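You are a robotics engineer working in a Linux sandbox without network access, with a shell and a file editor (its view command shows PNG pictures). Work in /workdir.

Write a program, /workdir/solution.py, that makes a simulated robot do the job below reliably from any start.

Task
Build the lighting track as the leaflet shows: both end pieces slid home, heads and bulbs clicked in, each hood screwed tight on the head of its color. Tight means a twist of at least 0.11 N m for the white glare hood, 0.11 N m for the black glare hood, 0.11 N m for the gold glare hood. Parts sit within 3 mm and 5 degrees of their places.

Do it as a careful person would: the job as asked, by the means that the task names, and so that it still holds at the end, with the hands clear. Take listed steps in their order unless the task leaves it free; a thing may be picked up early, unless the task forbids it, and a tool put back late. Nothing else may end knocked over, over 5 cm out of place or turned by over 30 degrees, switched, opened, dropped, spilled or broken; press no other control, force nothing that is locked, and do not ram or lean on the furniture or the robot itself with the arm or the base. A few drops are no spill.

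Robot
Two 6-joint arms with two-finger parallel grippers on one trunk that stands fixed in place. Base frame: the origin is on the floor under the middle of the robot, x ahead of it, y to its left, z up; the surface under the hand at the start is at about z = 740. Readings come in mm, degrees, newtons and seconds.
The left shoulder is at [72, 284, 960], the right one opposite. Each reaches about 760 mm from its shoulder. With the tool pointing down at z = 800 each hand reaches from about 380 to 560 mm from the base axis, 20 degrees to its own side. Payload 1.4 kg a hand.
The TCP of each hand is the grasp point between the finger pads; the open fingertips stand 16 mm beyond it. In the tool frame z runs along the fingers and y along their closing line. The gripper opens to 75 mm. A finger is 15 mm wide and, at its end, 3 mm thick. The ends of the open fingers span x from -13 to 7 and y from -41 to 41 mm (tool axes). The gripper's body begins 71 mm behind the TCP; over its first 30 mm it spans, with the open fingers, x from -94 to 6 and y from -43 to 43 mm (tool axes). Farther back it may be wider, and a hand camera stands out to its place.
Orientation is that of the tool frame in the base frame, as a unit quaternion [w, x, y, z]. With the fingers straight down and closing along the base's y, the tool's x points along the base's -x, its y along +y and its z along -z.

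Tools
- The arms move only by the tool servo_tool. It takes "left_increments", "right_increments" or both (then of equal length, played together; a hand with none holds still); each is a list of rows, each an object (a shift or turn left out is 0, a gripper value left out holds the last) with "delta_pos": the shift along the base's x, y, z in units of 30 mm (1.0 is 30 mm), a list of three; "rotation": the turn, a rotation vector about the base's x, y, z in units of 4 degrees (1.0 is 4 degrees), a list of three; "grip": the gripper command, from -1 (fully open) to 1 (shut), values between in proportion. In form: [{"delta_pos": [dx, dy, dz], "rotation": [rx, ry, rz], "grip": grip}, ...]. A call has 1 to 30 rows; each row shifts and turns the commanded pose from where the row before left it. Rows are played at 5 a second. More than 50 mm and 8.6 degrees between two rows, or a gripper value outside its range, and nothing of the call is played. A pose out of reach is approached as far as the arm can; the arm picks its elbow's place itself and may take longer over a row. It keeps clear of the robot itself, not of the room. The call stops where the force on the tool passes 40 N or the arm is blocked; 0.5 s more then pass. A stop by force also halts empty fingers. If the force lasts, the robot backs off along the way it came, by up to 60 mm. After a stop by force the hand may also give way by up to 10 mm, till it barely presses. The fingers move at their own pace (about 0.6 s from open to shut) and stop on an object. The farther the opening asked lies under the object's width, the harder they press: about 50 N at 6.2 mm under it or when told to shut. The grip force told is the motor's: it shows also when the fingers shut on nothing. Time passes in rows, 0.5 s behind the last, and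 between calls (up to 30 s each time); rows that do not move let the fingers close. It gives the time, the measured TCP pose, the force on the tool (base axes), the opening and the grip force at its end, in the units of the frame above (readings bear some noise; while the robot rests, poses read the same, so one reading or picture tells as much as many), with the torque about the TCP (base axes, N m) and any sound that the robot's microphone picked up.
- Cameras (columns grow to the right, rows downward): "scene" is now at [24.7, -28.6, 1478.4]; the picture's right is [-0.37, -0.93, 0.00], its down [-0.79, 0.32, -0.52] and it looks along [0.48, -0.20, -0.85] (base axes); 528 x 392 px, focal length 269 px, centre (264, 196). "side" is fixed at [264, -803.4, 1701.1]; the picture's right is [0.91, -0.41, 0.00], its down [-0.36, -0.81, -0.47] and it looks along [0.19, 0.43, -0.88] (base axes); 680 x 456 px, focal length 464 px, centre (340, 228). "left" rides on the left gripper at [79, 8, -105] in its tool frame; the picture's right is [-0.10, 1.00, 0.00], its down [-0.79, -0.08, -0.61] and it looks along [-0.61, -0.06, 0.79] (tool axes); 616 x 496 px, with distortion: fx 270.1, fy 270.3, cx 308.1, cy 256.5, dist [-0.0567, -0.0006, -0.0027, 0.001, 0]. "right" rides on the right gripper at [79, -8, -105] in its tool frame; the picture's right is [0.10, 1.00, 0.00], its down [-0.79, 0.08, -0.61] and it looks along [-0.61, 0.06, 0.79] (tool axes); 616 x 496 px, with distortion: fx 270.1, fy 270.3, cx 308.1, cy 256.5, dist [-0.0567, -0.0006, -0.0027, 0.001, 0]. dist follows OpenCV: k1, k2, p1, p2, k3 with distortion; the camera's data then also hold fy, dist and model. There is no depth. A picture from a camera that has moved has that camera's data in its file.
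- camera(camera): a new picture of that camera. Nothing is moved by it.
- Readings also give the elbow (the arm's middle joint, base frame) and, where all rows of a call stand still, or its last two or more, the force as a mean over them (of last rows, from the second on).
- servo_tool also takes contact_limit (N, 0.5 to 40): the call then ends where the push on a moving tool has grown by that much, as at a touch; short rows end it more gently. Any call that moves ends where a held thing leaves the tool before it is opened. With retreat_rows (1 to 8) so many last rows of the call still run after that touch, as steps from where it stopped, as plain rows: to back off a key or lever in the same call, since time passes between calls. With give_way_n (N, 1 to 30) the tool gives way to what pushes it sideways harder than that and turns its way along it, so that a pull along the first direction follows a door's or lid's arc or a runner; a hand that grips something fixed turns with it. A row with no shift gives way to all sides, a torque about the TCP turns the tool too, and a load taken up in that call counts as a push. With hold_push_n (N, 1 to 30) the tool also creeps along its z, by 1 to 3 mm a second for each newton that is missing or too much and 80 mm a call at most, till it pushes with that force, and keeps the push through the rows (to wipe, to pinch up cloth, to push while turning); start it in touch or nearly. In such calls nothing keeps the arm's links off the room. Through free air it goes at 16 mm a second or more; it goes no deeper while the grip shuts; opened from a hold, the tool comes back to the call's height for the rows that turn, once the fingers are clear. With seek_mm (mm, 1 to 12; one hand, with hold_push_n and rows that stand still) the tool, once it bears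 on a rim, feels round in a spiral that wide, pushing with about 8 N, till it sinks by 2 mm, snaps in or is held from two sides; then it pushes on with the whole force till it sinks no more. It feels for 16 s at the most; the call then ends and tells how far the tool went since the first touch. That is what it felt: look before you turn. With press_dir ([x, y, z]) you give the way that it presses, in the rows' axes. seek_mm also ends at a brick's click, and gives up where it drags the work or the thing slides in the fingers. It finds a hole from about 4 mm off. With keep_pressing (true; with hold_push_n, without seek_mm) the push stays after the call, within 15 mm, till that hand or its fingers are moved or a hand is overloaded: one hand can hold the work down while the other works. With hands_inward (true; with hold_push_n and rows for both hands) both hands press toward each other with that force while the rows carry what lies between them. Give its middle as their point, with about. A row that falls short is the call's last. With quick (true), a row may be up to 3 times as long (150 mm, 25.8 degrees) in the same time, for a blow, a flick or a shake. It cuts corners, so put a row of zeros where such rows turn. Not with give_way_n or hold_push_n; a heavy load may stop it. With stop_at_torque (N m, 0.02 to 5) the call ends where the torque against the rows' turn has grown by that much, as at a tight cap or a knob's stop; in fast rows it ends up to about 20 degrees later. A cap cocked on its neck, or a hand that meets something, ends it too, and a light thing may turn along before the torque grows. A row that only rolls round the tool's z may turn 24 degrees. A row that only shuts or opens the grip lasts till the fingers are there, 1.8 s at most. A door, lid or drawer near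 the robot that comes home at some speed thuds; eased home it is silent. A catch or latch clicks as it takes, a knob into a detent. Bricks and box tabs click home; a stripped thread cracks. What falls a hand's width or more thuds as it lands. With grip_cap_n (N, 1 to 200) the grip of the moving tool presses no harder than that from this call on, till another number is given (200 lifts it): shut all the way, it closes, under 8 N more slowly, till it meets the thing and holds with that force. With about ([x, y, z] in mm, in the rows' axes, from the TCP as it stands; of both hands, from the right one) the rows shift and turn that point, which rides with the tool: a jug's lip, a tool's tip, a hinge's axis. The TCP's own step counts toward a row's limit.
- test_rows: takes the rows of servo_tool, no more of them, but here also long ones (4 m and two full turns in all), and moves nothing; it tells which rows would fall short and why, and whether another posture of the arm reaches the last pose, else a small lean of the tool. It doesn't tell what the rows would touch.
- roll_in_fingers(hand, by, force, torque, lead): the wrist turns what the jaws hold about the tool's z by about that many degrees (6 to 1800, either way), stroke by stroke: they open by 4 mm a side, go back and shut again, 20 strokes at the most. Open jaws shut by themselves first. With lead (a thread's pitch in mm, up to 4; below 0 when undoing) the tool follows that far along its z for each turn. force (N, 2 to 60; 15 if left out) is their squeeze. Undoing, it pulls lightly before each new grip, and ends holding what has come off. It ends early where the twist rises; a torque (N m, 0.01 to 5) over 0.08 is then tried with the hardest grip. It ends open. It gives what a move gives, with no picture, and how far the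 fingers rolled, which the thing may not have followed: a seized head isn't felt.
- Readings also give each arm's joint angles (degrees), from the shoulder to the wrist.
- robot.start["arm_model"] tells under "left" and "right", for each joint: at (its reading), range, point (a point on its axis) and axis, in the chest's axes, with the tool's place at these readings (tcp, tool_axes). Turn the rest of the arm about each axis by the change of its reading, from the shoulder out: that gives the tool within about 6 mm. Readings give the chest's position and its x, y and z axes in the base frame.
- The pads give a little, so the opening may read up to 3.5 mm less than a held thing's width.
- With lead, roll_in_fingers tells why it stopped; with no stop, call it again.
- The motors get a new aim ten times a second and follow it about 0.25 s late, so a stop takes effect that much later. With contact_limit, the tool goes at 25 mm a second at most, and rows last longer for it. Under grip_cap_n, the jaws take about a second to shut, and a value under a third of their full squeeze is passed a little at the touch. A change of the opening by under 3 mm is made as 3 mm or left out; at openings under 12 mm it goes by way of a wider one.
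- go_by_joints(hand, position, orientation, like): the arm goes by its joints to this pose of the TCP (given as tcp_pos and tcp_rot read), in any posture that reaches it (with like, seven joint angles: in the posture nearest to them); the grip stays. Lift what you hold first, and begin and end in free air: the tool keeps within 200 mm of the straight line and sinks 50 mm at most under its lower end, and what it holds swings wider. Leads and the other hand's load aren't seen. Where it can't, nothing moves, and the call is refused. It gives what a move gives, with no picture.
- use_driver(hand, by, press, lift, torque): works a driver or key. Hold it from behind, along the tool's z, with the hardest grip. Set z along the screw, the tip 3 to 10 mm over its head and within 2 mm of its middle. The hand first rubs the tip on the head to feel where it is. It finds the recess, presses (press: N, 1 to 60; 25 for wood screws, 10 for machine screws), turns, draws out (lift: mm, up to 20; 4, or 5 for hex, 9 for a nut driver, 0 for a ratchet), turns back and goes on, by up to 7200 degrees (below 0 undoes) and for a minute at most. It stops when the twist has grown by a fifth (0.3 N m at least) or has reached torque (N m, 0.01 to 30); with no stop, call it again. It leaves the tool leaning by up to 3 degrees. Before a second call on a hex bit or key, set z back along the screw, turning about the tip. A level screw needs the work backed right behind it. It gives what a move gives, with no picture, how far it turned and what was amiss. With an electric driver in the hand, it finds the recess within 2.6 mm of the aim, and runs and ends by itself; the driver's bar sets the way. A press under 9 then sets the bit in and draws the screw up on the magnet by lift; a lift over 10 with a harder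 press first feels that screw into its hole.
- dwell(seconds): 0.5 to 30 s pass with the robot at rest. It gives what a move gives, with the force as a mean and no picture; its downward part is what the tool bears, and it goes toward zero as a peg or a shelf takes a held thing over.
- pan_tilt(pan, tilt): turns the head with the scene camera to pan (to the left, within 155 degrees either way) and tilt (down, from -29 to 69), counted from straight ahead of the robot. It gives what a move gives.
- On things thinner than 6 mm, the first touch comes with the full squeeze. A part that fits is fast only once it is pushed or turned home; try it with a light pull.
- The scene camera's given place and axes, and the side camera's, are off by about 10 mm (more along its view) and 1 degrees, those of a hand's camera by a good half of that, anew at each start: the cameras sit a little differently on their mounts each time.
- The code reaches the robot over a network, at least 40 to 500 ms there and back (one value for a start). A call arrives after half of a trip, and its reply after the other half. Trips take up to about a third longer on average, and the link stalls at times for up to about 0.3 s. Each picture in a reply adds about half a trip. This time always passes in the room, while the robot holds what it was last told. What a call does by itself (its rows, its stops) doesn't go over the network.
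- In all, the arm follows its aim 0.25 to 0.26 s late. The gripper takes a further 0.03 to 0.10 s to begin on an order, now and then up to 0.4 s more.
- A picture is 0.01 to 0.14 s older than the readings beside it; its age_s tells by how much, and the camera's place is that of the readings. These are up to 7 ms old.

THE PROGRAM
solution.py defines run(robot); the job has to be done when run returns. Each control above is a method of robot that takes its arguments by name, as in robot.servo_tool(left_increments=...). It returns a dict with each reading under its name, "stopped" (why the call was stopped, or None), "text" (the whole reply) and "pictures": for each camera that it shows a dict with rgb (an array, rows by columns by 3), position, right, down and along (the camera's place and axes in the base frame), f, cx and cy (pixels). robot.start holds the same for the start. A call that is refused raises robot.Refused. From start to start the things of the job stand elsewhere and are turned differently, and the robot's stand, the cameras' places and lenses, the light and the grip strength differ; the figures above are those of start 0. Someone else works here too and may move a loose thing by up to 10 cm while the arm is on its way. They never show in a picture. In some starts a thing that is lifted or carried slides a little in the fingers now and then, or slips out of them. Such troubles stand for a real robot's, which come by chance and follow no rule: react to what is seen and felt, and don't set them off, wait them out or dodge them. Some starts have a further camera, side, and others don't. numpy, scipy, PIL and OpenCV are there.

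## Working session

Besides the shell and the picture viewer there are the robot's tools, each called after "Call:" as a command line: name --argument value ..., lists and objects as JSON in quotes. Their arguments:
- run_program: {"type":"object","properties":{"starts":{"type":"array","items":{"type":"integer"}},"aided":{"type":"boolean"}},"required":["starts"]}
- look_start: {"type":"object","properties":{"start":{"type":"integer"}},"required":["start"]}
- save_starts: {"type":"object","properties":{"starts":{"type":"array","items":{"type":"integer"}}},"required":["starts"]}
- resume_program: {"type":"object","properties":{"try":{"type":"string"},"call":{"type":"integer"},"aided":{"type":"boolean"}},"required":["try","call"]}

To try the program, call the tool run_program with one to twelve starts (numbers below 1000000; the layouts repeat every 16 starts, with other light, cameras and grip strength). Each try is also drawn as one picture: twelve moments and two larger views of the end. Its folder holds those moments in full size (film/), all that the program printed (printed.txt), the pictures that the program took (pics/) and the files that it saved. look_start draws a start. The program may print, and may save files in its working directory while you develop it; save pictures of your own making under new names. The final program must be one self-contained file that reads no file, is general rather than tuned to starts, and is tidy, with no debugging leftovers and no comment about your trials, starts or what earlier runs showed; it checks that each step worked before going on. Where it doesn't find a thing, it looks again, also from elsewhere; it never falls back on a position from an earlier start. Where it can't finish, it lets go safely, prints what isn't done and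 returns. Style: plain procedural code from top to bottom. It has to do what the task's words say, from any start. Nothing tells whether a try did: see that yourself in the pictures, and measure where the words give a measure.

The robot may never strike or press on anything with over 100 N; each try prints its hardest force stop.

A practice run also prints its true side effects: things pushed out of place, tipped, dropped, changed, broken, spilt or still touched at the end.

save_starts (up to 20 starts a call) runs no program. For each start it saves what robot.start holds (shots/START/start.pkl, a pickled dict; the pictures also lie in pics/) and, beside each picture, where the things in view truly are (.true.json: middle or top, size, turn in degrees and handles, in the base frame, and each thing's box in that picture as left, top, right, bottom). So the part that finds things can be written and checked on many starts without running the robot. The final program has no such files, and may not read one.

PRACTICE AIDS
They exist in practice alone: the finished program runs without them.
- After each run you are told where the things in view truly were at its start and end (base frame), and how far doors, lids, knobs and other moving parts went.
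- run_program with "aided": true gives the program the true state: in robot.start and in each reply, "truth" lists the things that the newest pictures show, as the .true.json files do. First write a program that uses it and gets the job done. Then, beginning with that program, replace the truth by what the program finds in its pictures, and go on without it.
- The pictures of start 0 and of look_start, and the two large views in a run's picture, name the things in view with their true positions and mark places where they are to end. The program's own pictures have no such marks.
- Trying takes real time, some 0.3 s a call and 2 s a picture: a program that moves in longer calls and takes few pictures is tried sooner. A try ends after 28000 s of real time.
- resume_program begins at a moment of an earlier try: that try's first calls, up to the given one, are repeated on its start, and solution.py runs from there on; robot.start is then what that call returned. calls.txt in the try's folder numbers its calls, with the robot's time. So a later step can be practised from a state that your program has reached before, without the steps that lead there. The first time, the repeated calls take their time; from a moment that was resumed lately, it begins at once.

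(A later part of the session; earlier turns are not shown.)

View /workdir/pics/a.png

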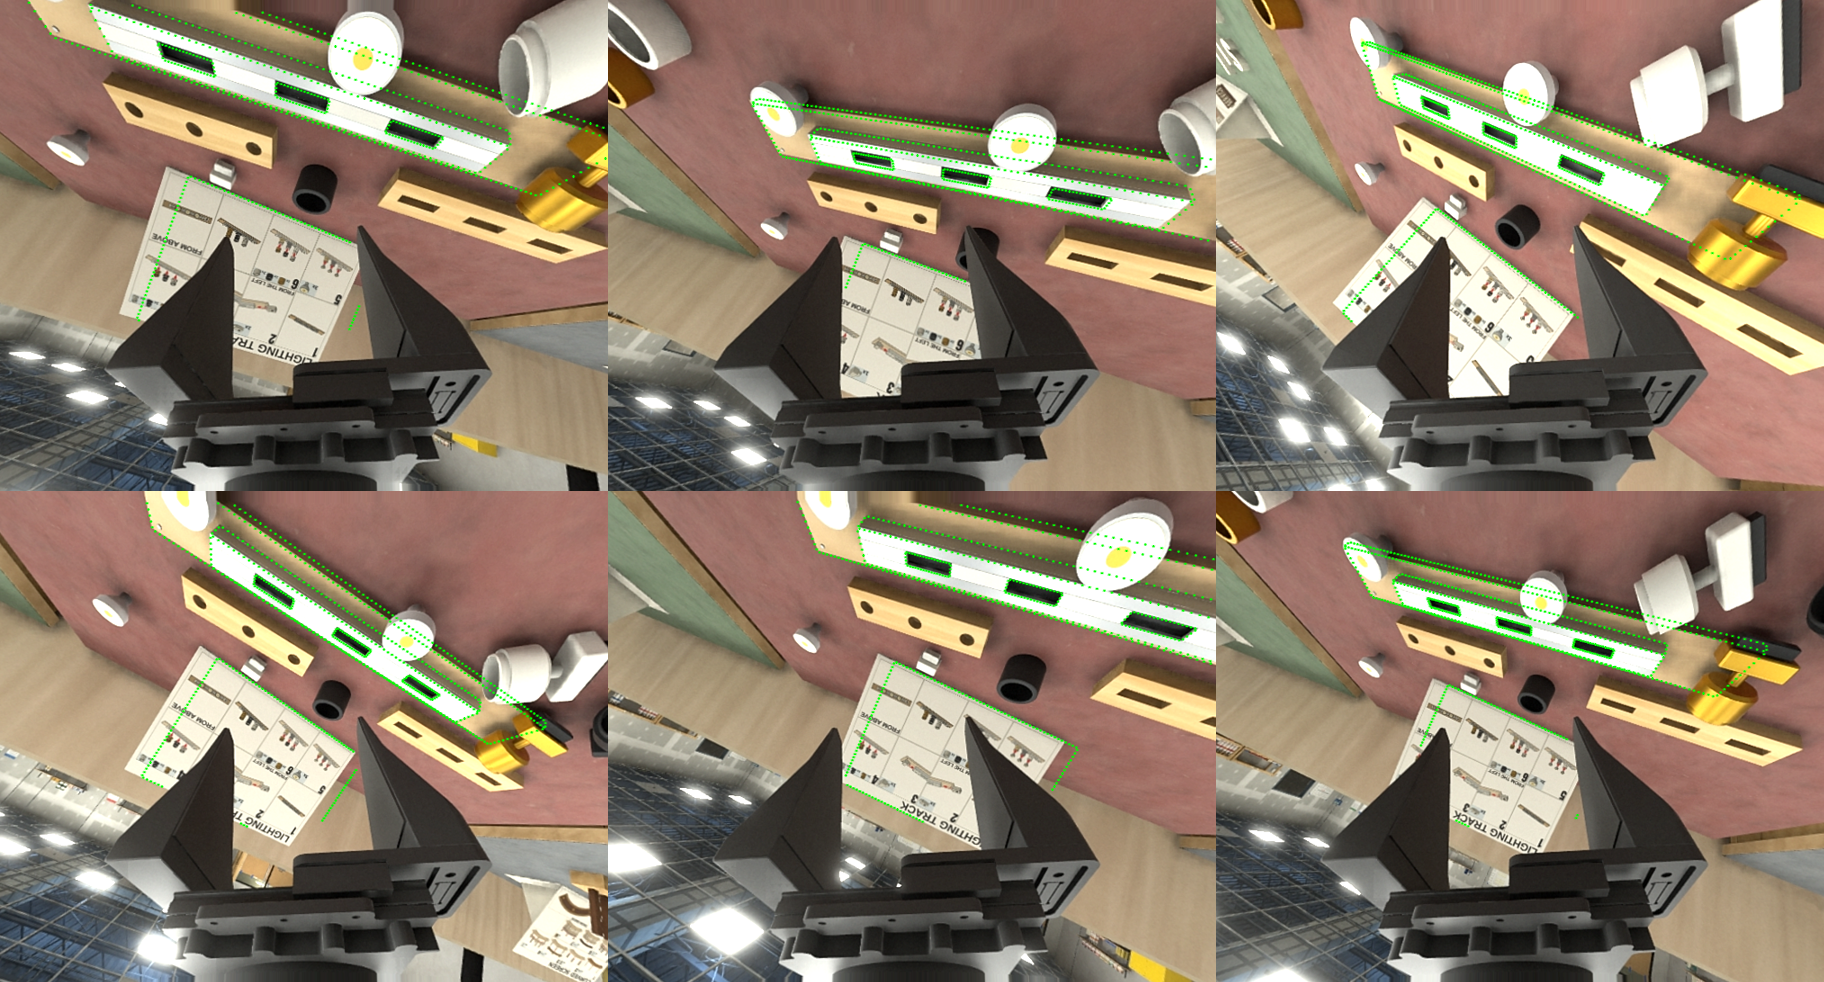

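```bash
cd /workdir && ls -la . src dev runs && cat dev/build.sh && wc -l src/*.py dev/*.py
```

```text
.:
total 92
drwxr-xr-x  9 agent agent  4096 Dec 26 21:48 .
drwxr-xr-x 22 root  root   4096 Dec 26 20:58 ..
drwxr-xr-x  2 agent agent  4096 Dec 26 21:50 __pycache__
drwxr-xr-x  2 agent agent  4096 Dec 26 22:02 dev
drwxr-xr-x  2 agent agent  4096 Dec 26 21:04 pics
drwxr-xr-x 21 agent agent  4096 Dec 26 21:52 runs
drwxr-xr-x 18 agent agent  4096 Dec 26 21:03 shots
-rw-r--r--  1 agent agent 53189 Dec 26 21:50 solution.py
drwxr-xr-x  2 agent agent  4096 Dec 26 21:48 src
drwxr-xr-x  3 agent agent  4096 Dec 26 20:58 start0

dev:
total 152
drwxr-xr-x 2 agent agent 4096 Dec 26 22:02 .
drwxr-xr-x 9 agent agent 4096 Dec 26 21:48 ..
-rw-r--r-- 1 agent agent 5706 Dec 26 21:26 ba.py
-rwxr-xr-x 1 agent agent  189 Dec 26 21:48 build.sh
-rw-r--r-- 1 agent agent  482 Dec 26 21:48 devlog.py
-rw-r--r-- 1 agent agent 1110 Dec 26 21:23 dv.py
-rw-r--r-- 1 agent agent  674 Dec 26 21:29 e1.py
-rw-r--r-- 1 agent agent  970 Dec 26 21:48 e2.py
-rw-r--r-- 1 agent agent 1640 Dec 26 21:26 em.py
-rw-r--r-- 1 agent agent 1055 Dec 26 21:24 em1.py
-rw-r--r-- 1 agent agent  847 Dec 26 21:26 em2.py
-rw-r--r-- 1 agent agent 1760 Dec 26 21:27 em3.py
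-rw-r--r-- 1 agent agent  655 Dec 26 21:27 em4.py
-rw-r--r-- 1 agent agent 2257 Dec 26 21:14 ex.py
-rw-r--r-- 1 agent agent 1788 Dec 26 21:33 fg.py
-rw-r--r-- 1 agent agent 1226 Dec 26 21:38 fg2.py
-rw-r--r-- 1 agent agent 3239 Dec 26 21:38 fg3.py
-rw-r--r-- 1 agent agent  461 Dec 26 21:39 gb.py
-rw-r--r-- 1 agent agent  754 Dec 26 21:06 k0.py
-rw-r--r-- 1 agent agent 1734 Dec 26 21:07 kin.py
-rw-r--r-- 1 agent agent 1958 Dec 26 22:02 lib.py
-rw-r--r-- 1 agent agent 1240 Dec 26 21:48 mock.py
-rw-r--r-- 1 agent agent 2813 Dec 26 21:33 mods.py
-rw-r--r-- 1 agent agent  835 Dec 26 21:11 mont.py
-rw-r--r-- 1 agent agent 1267 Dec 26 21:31 plot.py
-rw-r--r-- 1 agent agent 1901 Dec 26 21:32 sh1.py
-rw-r--r-- 1 agent agent 1520 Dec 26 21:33 sh2.py
-rw-r--r-- 1 agent agent  779 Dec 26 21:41 t1.py
-rw-r--r-- 1 agent agent 2634 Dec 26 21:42 t2.py
-rw-r--r-- 1 agent agent 1037 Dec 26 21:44 t3.py
-rw-r--r-- 1 agent agent 1239 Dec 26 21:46 t4.py
-rw-r--r-- 1 agent agent 1357 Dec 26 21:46 t5.py
-rw-r--r-- 1 agent agent  987 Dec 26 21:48 t6.py
-rw-r--r-- 1 agent agent  699 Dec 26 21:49 t7.py
-rw-r--r-- 1 agent agent  325 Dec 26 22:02 t8.py
-rw-r--r-- 1 agent agent 7771 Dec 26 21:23 vis0.py

runs:
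total 84
drwxr-xr-x 21 agent agent 4096 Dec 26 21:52 .
drwxr-xr-x  9 agent agent 4096 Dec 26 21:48 ..
drwxr-xr-x  3 agent agent 4096 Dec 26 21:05 002_start3
drwxr-xr-x  4 agent agent 4096 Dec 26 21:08 003_start3
drwxr-xr-x  4 agent agent 4096 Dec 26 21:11 004_start3
drwxr-xr-x  4 agent agent 4096 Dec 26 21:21 005_start19
drwxr-xr-x  4 agent agent 4096 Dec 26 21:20 005_start3
drwxr-xr-x  4 agent agent 4096 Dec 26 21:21 005_start6
drwxr-xr-x  4 agent agent 4096 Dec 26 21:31 006_start3
drwxr-xr-x  4 agent agent 4096 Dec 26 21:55 007_start0
drwxr-xr-x  4 agent agent 4096 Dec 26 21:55 007_start1
drwxr-xr-x  4 agent agent 4096 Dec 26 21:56 007_start10
drwxr-xr-x  4 agent agent 4096 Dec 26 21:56 007_start11
drwxr-xr-x  4 agent agent 4096 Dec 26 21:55 007_start12
drwxr-xr-x  4 agent agent 4096 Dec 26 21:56 007_start13
drwxr-xr-x  4 agent agent 4096 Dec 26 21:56 007_start2
drwxr-xr-x  4 agent agent 4096 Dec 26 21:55 007_start4
drwxr-xr-x  4 agent agent 4096 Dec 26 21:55 007_start5
drwxr-xr-x  4 agent agent 4096 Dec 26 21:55 007_start7
drwxr-xr-x  4 agent agent 4096 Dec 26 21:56 007_start8
drwxr-xr-x  4 agent agent 4096 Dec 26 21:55 007_start9

src:
total 68
drwxr-xr-x 2 agent agent  4096 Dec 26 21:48 .
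drwxr-xr-x 9 agent agent  4096 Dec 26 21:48 ..
-rw-r--r-- 1 agent agent  6618 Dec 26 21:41 s1_geometry.py
-rw-r--r-- 1 agent agent  7927 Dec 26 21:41 s2_shapes.py
-rw-r--r-- 1 agent agent 12656 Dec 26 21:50 s3_vision.py
-rw-r--r-- 1 agent agent  6632 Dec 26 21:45 s4_calibration.py
-rw-r--r-- 1 agent agent 10947 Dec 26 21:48 s5_motion.py
-rw-r--r-- 1 agent agent  6957 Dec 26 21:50 s6_survey.py
#!/bin/bash
# build.sh [extra files]
cd /workdir; cat src/s[0-9]*.py > solution.py; for f in "$@"; do cat dev/$f >> solution.py; done; python -m py_compile solution.py && wc -l solution.py
   196 src/s1_geometry.py
   149 src/s2_shapes.py
   241 src/s3_vision.py
   124 src/s4_calibration.py
   260 src/s5_motion.py
   156 src/s6_survey.py
    88 dev/ba.py
    15 dev/devlog.py
    19 dev/dv.py
    16 dev/e1.py
    20 dev/e2.py
    26 dev/em.py
    19 dev/em1.py
    14 dev/em2.py
    29 dev/em3.py
     8 dev/em4.py
    37 dev/ex.py
    26 dev/fg.py
    22 dev/fg2.py
    52 dev/fg3.py
    11 dev/gb.py
    16 dev/k0.py
    27 dev/kin.py
    36 dev/lib.py
    22 dev/mock.py
    30 dev/mods.py
    15 dev/mont.py
    16 dev/plot.py
    33 dev/sh1.py
    22 dev/sh2.py
    11 dev/t1.py
    36 dev/t2.py
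    17 dev/t3.py
    15 dev/t4.py
    21 dev/t5.py
    16 dev/t6.py
    11 dev/t7.py
     6 dev/t8.py
   116 dev/vis0.py
  1994 total
```

```bash
cd /workdir && cat src/s1_geometry.py src/s2_shapes.py
```

```text
"""Builds the lighting track: both end pieces, three heads, three bulbs and three hoods.

Lengths are in mm and angles in degrees. Poses are 4x4 matrices, often stacked.
The work frame has the table top at z = TABLE and is tied to the track. Each arm is
calibrated against the track through its own camera before anything is touched.
"""
import cv2
import numpy as np
from scipy.optimize import least_squares
from scipy.spatial import ConvexHull
from scipy.spatial.transform import Rotation

TABLE = 740.0
HANDS = ('left', 'right')
SIDE = {'left': 1, 'right': -1}
COLOURS = ('white', 'black', 'gold')   # order of the heads from the left, as in the leaflet
RANDOM = np.random.default_rng(0)


# ---------------------------------------------------------------- poses

def shift(x, y, z):
    x, y, z = np.broadcast_arrays(x, y, z)
    T = np.zeros(x.shape + (4, 4)) + np.eye(4)
    T[..., :3, 3] = np.stack([x, y, z], -1)
    return T


def offset(v):
    return shift(*np.moveaxis(np.asarray(v, float), -1, 0))


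def turn(axis, angle):
    a = np.radians(angle)
    i, j = (axis + 1) % 3, (axis + 2) % 3
    T = np.zeros(np.shape(a) + (4, 4)) + np.eye(4)
    T[..., i, i] = T[..., j, j] = np.cos(a)
    T[..., j, i] = np.sin(a)
    T[..., i, j] = -np.sin(a)
    return T


def rx(angle):
    return turn(0, angle)


def ry(angle):
    return turn(1, angle)


def rz(angle):
    return turn(2, angle)


def pose(R, p):
    T = offset(p)
    T[..., :3, :3] = R
    return T


def place(T):
    return T[..., :3, 3]


def inverse(T):
    R = np.swapaxes(T[..., :3, :3], -1, -2)
    return pose(R, -(R @ place(T)[..., None])[..., 0])


def apply(T, points):
    points = np.asarray(points, float)
    if points.ndim == 1:
        return T[..., :3, :3] @ points + place(T)
    return points @ np.swapaxes(T[..., :3, :3], -1, -2) + place(T)[..., None, :]


def length(v):
    return np.linalg.norm(v, axis=-1)


def unit(v):
    v = np.asarray(v, float)
    return v / np.maximum(length(v), 1e-12)[..., None]


def nudged(T, step):
    """T shifted by step[:3] and turned about its own origin by the rotation vector step[3:]."""
    step = np.asarray(step, float)
    R = Rotation.from_rotvec(np.radians(step[..., 3:]).reshape(-1, 3)).as_matrix().reshape(step.shape[:-1] + (3, 3))
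    return pose(R @ T[..., :3, :3], place(T) + step[..., :3])


def between(A, B):
    """The step that nudges A onto B."""
    R = B[..., :3, :3] @ np.swapaxes(A[..., :3, :3], -1, -2)
    vector = Rotation.from_matrix(R.reshape(-1, 3, 3)).as_rotvec().reshape(R.shape[:-2] + (3,))
    return np.concatenate([place(B) - place(A), np.degrees(vector)], -1)


def angle_between(a, b):
    return np.degrees(np.arccos(np.clip((unit(a) * unit(b)).sum(-1), -1, 1)))


def grid(*axes):
    """All combinations of the given values, as one flat array for each axis."""
    return [a.ravel() for a in np.meshgrid(*axes, indexing='ij')]


DOWN = ry(180)   # fingers straight down, closing along y


# ---------------------------------------------------------------- arm kinematics

JOINT_LOW = np.array([-148, -88, 20, -88, 2, -118.0])
JOINT_HIGH = np.array([173, 118, 175, 88, 178, 118.0])
WRIST_TO_TOOL = shift(-44, 0, -166.3) @ DOWN
SAG = np.array([0, 0.04, 0.1, 0.3, 1.0, 3.0])   # usual give of the joints, degrees per N m


def shoulder(hand):
    return np.array([60, 300 * SIDE[hand], 960.0])


def arm_frames(hand, q):
    """The frames of the six joints and of the tool."""
    s, q = SIDE[hand], np.moveaxis(q, -1, 0)
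    frames = [offset(shoulder(hand)) @ rz(-s * q[0])]
    for link in (shift(20, 0, 0) @ ry(q[1]), shift(0, 0, 264) @ ry(q[2] - 90), shift(245, 0, 60) @ ry(q[3] - 90),
                 shift(0, 0, -74) @ rx(s * (q[4] - 90)), rz(s * q[5]), WRIST_TO_TOOL):
        frames.append(frames[-1] @ link)
    return frames


def nominal_tool(hand, q):
    return arm_frames(hand, q)[-1]


def nominal_joints(hand, T):
    """Joint angles for a tool pose; a pose out of reach gives an elbow angle below its range."""
    s, W = SIDE[hand], T @ inverse(WRIST_TO_TOOL)
    w = place(W) - shoulder(hand)
    swing = np.degrees(np.arctan2(w[..., 1], w[..., 0]))
    M = rz(-swing) @ W
    pitch = np.arctan2(M[..., 0, 2], M[..., 2, 2])
    out = np.hypot(w[..., 0], w[..., 1]) - 20 + 74 * np.sin(pitch)
    up = w[..., 2] + 74 * np.cos(pitch)
    forearm = np.hypot(245, 60)
    bend = np.arccos(np.clip((out ** 2 + up ** 2 - 264 ** 2 - forearm ** 2) / (2 * 264 * forearm), -1, 1))
    upper = np.degrees(np.arctan2(out, up) - np.arctan2(forearm * np.sin(bend), 264 + forearm * np.cos(bend)))
    elbow = np.degrees(bend + np.arctan2(60, 245))
    return np.stack([-s * swing, upper, elbow, np.degrees(pitch) + 180 - upper - elbow,
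                     90 + s * np.degrees(np.arcsin(np.clip(-M[..., 1, 2], -1, 1))),
                     s * np.degrees(np.arctan2(M[..., 1, 0], M[..., 1, 1]))], -1)


def gravity_torques(hand, q):
    frames = arm_frames(hand, q)
    p = [place(f) for f in frames]
    masses = [(1.3, (p[1] + p[2]) / 2, 1), (1.0, (p[2] + p[3]) / 2, 2), (0.45, (p[3] + p[4]) / 2, 3),
              (0.4, p[4], 4), (0.7, apply(frames[6], [-38, 0, -95]), 5)]
    torques = []
    for j, (axis, sign) in enumerate([(2, 0), (1, 1), (1, 1), (1, 1), (0, SIDE[hand]), (2, SIDE[hand])]):
        moment = sum(9.81e-3 * kg * (centre - p[j]) for kg, centre, last in masses if last >= j)
        torques.append(sign * (moment[..., 0] * frames[j][..., 1, axis] - moment[..., 1] * frames[j][..., 0, axis]))
    return np.stack(torques, -1)


# An arm's errors: its base (0:6), its joints' zeros (6:12), their give (12:18) and its camera's mount (18:24).

def arm_base(hand, errors):
    T = offset(shoulder(hand))
    return nudged(T, errors[..., :6]) @ inverse(T)


def true_tool(hand, q, errors):
    bent = q + errors[..., 6:12] + (SAG + errors[..., 12:18]) * gravity_torques(hand, q)
    return arm_base(hand, errors) @ nominal_tool(hand, bent)


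def true_joints(hand, T, errors):
    """The joint readings at which the tool truly stands at T."""
    bent = nominal_joints(hand, inverse(arm_base(hand, errors)) @ T)
    q = bent - errors[6:12]
    q = q - (SAG + errors[12:18]) * gravity_torques(hand, q)
    q[..., 2] = np.where(bent[..., 2] < JOINT_LOW[2], 0, q[..., 2])
    return q


def camera_mount(hand, errors):
    s = SIDE[hand]
    axes = [[-0.0975 * s, -0.7885, -0.6073], [0.9952, -0.0772 * s, -0.0595 * s], [0, -0.6102, 0.7922]]
    return nudged(pose(Rotation.from_matrix(axes).as_matrix(), [78.9, 8 * s, -104.5]), errors[..., 18:24])


def joint_margin(q):
    return np.minimum(q - JOINT_LOW, JOINT_HIGH - q).min(-1)


# ---------------------------------------------------------------- shapes
# A model is a list of convex solids and flat marks. Each row of its edges holds a point,
# the edge's direction, the normals of the two faces that meet there, and their rounding.

EDGE_STEP = 3.0
UP = (0, 0, 1.0)


def line_edge(a, b, n1, n2, rounding=0.0, step=EDGE_STEP):
    a, b = np.asarray(a, float), np.asarray(b, float)
    count = max(2, int(length(b - a) / step))
    t = (np.arange(count)[:, None] + 0.5) / count
    return np.hstack([a + t * (b - a), np.tile(np.r_[unit(b - a), n1, n2, rounding], (count, 1))])


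def ring_edge(r, z, n1, n2, x=0.0):
    a = np.linspace(0, 2 * np.pi, max(8, int(2 * np.pi * r / EDGE_STEP)), endpoint=False)
    c, s, one = np.cos(a), np.sin(a), np.ones(len(a))
    return np.c_[x + r * c, r * s, z * one, -s, c, 0 * one,
                 n1[0] * c, n1[0] * s, n1[1] * one, n2[0] * c, n2[0] * s, n2[1] * one, 0 * one]


def box(x0, x1, y0, y1, z0, z1, tone, rounding=0.0, step=EDGE_STEP):
    ends = np.array([[x0, y0, z0], [x1, y1, z1]], float)
    core = ends + [[rounding], [-rounding]]
    edges = []
    for k, u, v in zip(*grid((0, 1, 2), (0, 1), (0, 1))):
        i, j = (k + 1) % 3, (k + 2) % 3
        line = core.copy()
        line[:, i], line[:, j] = core[u, i], core[v, j]
        edges.append(line_edge(*line, np.eye(3)[i] * (2 * u - 1), np.eye(3)[j] * (2 * v - 1), rounding, step))
    planes = np.c_[np.vstack([-np.eye(3), np.eye(3)]), np.r_[-ends[0], ends[1]] - 0.4 * rounding]
    return dict(edges=np.vstack(edges), hull=np.stack(grid(*ends.T), -1), planes=planes, cones=[], tone=tone)


def lathe(profile, tone):
    """A convex solid turned about z; the profile lists (radius, z) from the bottom up."""
    p = np.array(profile, float)
    d = np.diff(p, axis=0)
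    normals = np.vstack([[0, -1], unit(np.c_[d[:, 1], -d[:, 0]]), [0, 1]])
    a = np.arange(16) * np.pi / 8
    c, s = np.cos(a), np.sin(a)
    planes = [np.c_[n[0] * c, n[0] * s, n[1] + 0 * c, 0.98 * n[0] * r + n[1] * z + 0 * c]
              for (r, z), n in zip(p, normals[1:-1])]
    return dict(edges=np.vstack([ring_edge(r, z, normals[i], normals[i + 1]) for i, (r, z) in enumerate(p)]),
                hull=np.vstack([np.c_[r * c, r * s, z + 0 * c] for r, z in p]),
                planes=np.vstack(planes + [[0, 0, -1, -p[0, 1]], [0, 0, 1, p[-1, 1]]]),
                cones=[np.r_[p[i], p[i + 1], normals[i + 1]] for i in range(len(d))], tone=tone)


def wedge(corners):
    return dict(edges=np.zeros((0, 13)), hull=np.array(corners, float), cones=[], tone='black',
                planes=np.unique(ConvexHull(corners).equations.round(6), axis=0) * [1, 1, 1, -1])


def slot_mark(x, y, half_x, half_y, z, tone):
    c = [(x + i * half_x, y + j * half_y, z) for i, j in ((-1, -1), (1, -1), (1, 1), (-1, 1))]
    return dict(edges=np.vstack([line_edge(c[i - 1], c[i], UP, UP) for i in range(4)]), facing=1, tone=tone)


def disc_mark(r, z, tone, x=0.0, facing=1):
    return dict(edges=ring_edge(r, z, (0, facing), (0, facing), x), facing=facing, tone=tone)


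def model(solids, marks=()):
    hull = np.vstack([s['hull'] for s in solids])
    return dict(solids=solids, marks=marks, hull=hull, radius=length(hull).max(),
                edges=np.vstack([s['edges'] for s in [*solids, *marks]]),
                cones=np.array([c for s in solids for c in s['cones']]).reshape(-1, 6),
                planes=np.vstack([s['planes'] for s in solids]),
                first=np.cumsum([0] + [len(s['planes']) for s in solids[:-1]]))


TRACK_TOP, BOARD_TOP, TRACK_HALF, SLOT_PITCH = 32.0, 12.0, 190.0, 110.0


def make_model(kind, colour='white'):
    if kind == 'track':
        return model([box(-37.5, 37.5, -280, 280, 0, BOARD_TOP, 'wood', step=6),
                      box(-18, 18, -TRACK_HALF, TRACK_HALF, BOARD_TOP, TRACK_TOP, 'white', step=6)],
                     [slot_mark(0, k * SLOT_PITCH, 6.9, 25.3, TRACK_TOP, 'black') for k in (-1, 0, 1)])
    if kind == 'head block':
        return model([box(-140, 140, -30, 30, -11, 11, 'wood', step=6)],
                     [slot_mark(95 * k, 0, 26.35, 7.25, 11, 'any') for k in (-1, 0, 1)])
    if kind == 'bulb block':
        return model([box(-105, 105, -27.5, 27.5, -11, 11, 'wood', step=6)],
                     [disc_mark(10.4, 11, 'any', 80 * k) for k in (-1, 0, 1)])
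    if kind == 'leaflet':
        return model([box(-210, 210, -148, 148, -2, 0, 'white', step=8)])
    if kind == 'feed':
        return model([box(-36, 20.2, -18, 18, -13, 13, 'white', 1.5), box(20.2, 36, -14.25, 14.25, -8.3, 2.6, 'white')],
                     [disc_mark(8.9, 13, 'any', -16.1), disc_mark(3, 13.3, 'any', 8.1)])
    if kind == 'cap':
        return model([box(-3.1, 19, -18, 18, -13, 13, 'white', 1.5), box(-19, -3.1, -14.25, 14.25, -8.3, 2.6, 'white')])
    if kind == 'head':
        return model([box(-25, 25, -5.85, 5.85, -44.5, -34, 'black'), box(-31, 31, -16.1, 16.1, -34, -13.6, colour, 2),
                      lathe([(7, -13.6), (7, 3.9)], colour), lathe([(24.8, 3.9), (29, 7.9), (29, 36.1)], colour),
                      lathe([(24.9, 36.1), (24.9, 44.5)], colour)], [disc_mark(22.8, 44.5, colour)])
    if kind == 'bulb':
        return model([lathe([(9.1, -25.5), (9.1, -11.3)], 'white'), lathe([(9.5, -11.3), (25, 10.6), (25, 25)], 'white')],
                     [disc_mark(22.5, 25, 'white'), disc_mark(6.9, 25.3, 'gold')])
    return model([lathe([(29, -23), (29, 23)], colour)], [disc_mark(22.2, 23, 'any'), disc_mark(25, -23, 'any', facing=-1)])


def gripper_model(width):
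    """The fingers and the gripper's body, in the tool frame."""
    solids = [box(-94, 9, -width / 2 - 28, width / 2 + 28, -200, -56, 'black', step=200)]
    tip = [(6.6, 0, 16), (6.6, 2.6, 16), (-5, 0, 16), (-5, 2.6, 16)]
    knee = [(6.6, 0, -13), (6.6, 7.8, -13), (-29, 0, -13), (-29, 7.8, -13)]
    root = [(7, 0, -57), (7, 26, -57), (-70, 0, -57), (-70, 26, -57)]
    for s in (1, -1):
        solids += [wedge((np.array(c) + [0, width / 2, 0]) * [1, s, 1]) for c in (tip + knee, knee + root)]
    return model(solids)


def gap(shape, points):
    """How far points (in the model's frame) lie outside the model; never more than the true distance."""
    beyond = points.astype(np.float32) @ shape['planes'][:, :3].T.astype(np.float32) - shape['planes'][:, 3].astype(np.float32)
    return np.maximum.reduceat(beyond, shape['first'], axis=-1).min(-1)


def hidden(shape, eye, points, grow=0.0):
    """Which points the model hides from the eye, all in the model's frame."""
    distance, normals = length(points - eye), shape['planes'][:, :3]
    slope = unit(points - eye) @ normals.T
    slope[abs(slope) < 1e-9] = 1e-9
    t = (shape['planes'][:, 3] + grow - normals @ eye) / slope
    enter = np.maximum.reduceat(np.where(slope < 0, t, 0), shape['first'], axis=1)
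    leave = np.minimum.reduceat(np.where(slope > 0, t, 1e9), shape['first'], axis=1)
    return (enter + 1 < np.minimum(leave, distance[:, None])).any(1)


def outline(shape, eye):
    """Points and directions of the edges and contours that face the eye, in the model's frame."""
    e = shape['edges']
    n1, n2, ray = e[:, 6:9], e[:, 9:12], unit(eye - e[:, :3])
    a, b = (n1 * ray).sum(1), (n2 * ray).sum(1)
    out = unit(np.where(((a > 0) != (b > 0))[:, None], n1 * abs(b)[:, None] + n2 * abs(a)[:, None], n1 + n2))
    rows = [np.c_[e[:, :3] + out * e[:, 12:], e[:, 3:6]][np.maximum(a, b) > 0.08]]
    for r0, z0, r1, z1, nr, nz in shape['cones']:
        cosine = (r0 - nz * (eye[2] - z0) / nr) / max(np.hypot(eye[0], eye[1]), 1e-6)
        if abs(cosine) < 0.97:
            for bearing in np.arctan2(eye[1], eye[0]) + np.array([1, -1]) * np.arccos(cosine):
                u = np.array([np.cos(bearing), np.sin(bearing), 0])
                rows.append(line_edge(r0 * u + [0, 0, z0], r1 * u + [0, 0, z1], UP, UP)[:, :6])
    rows = np.vstack(rows)
    return rows[:, :3], rows[:, 3:]
```

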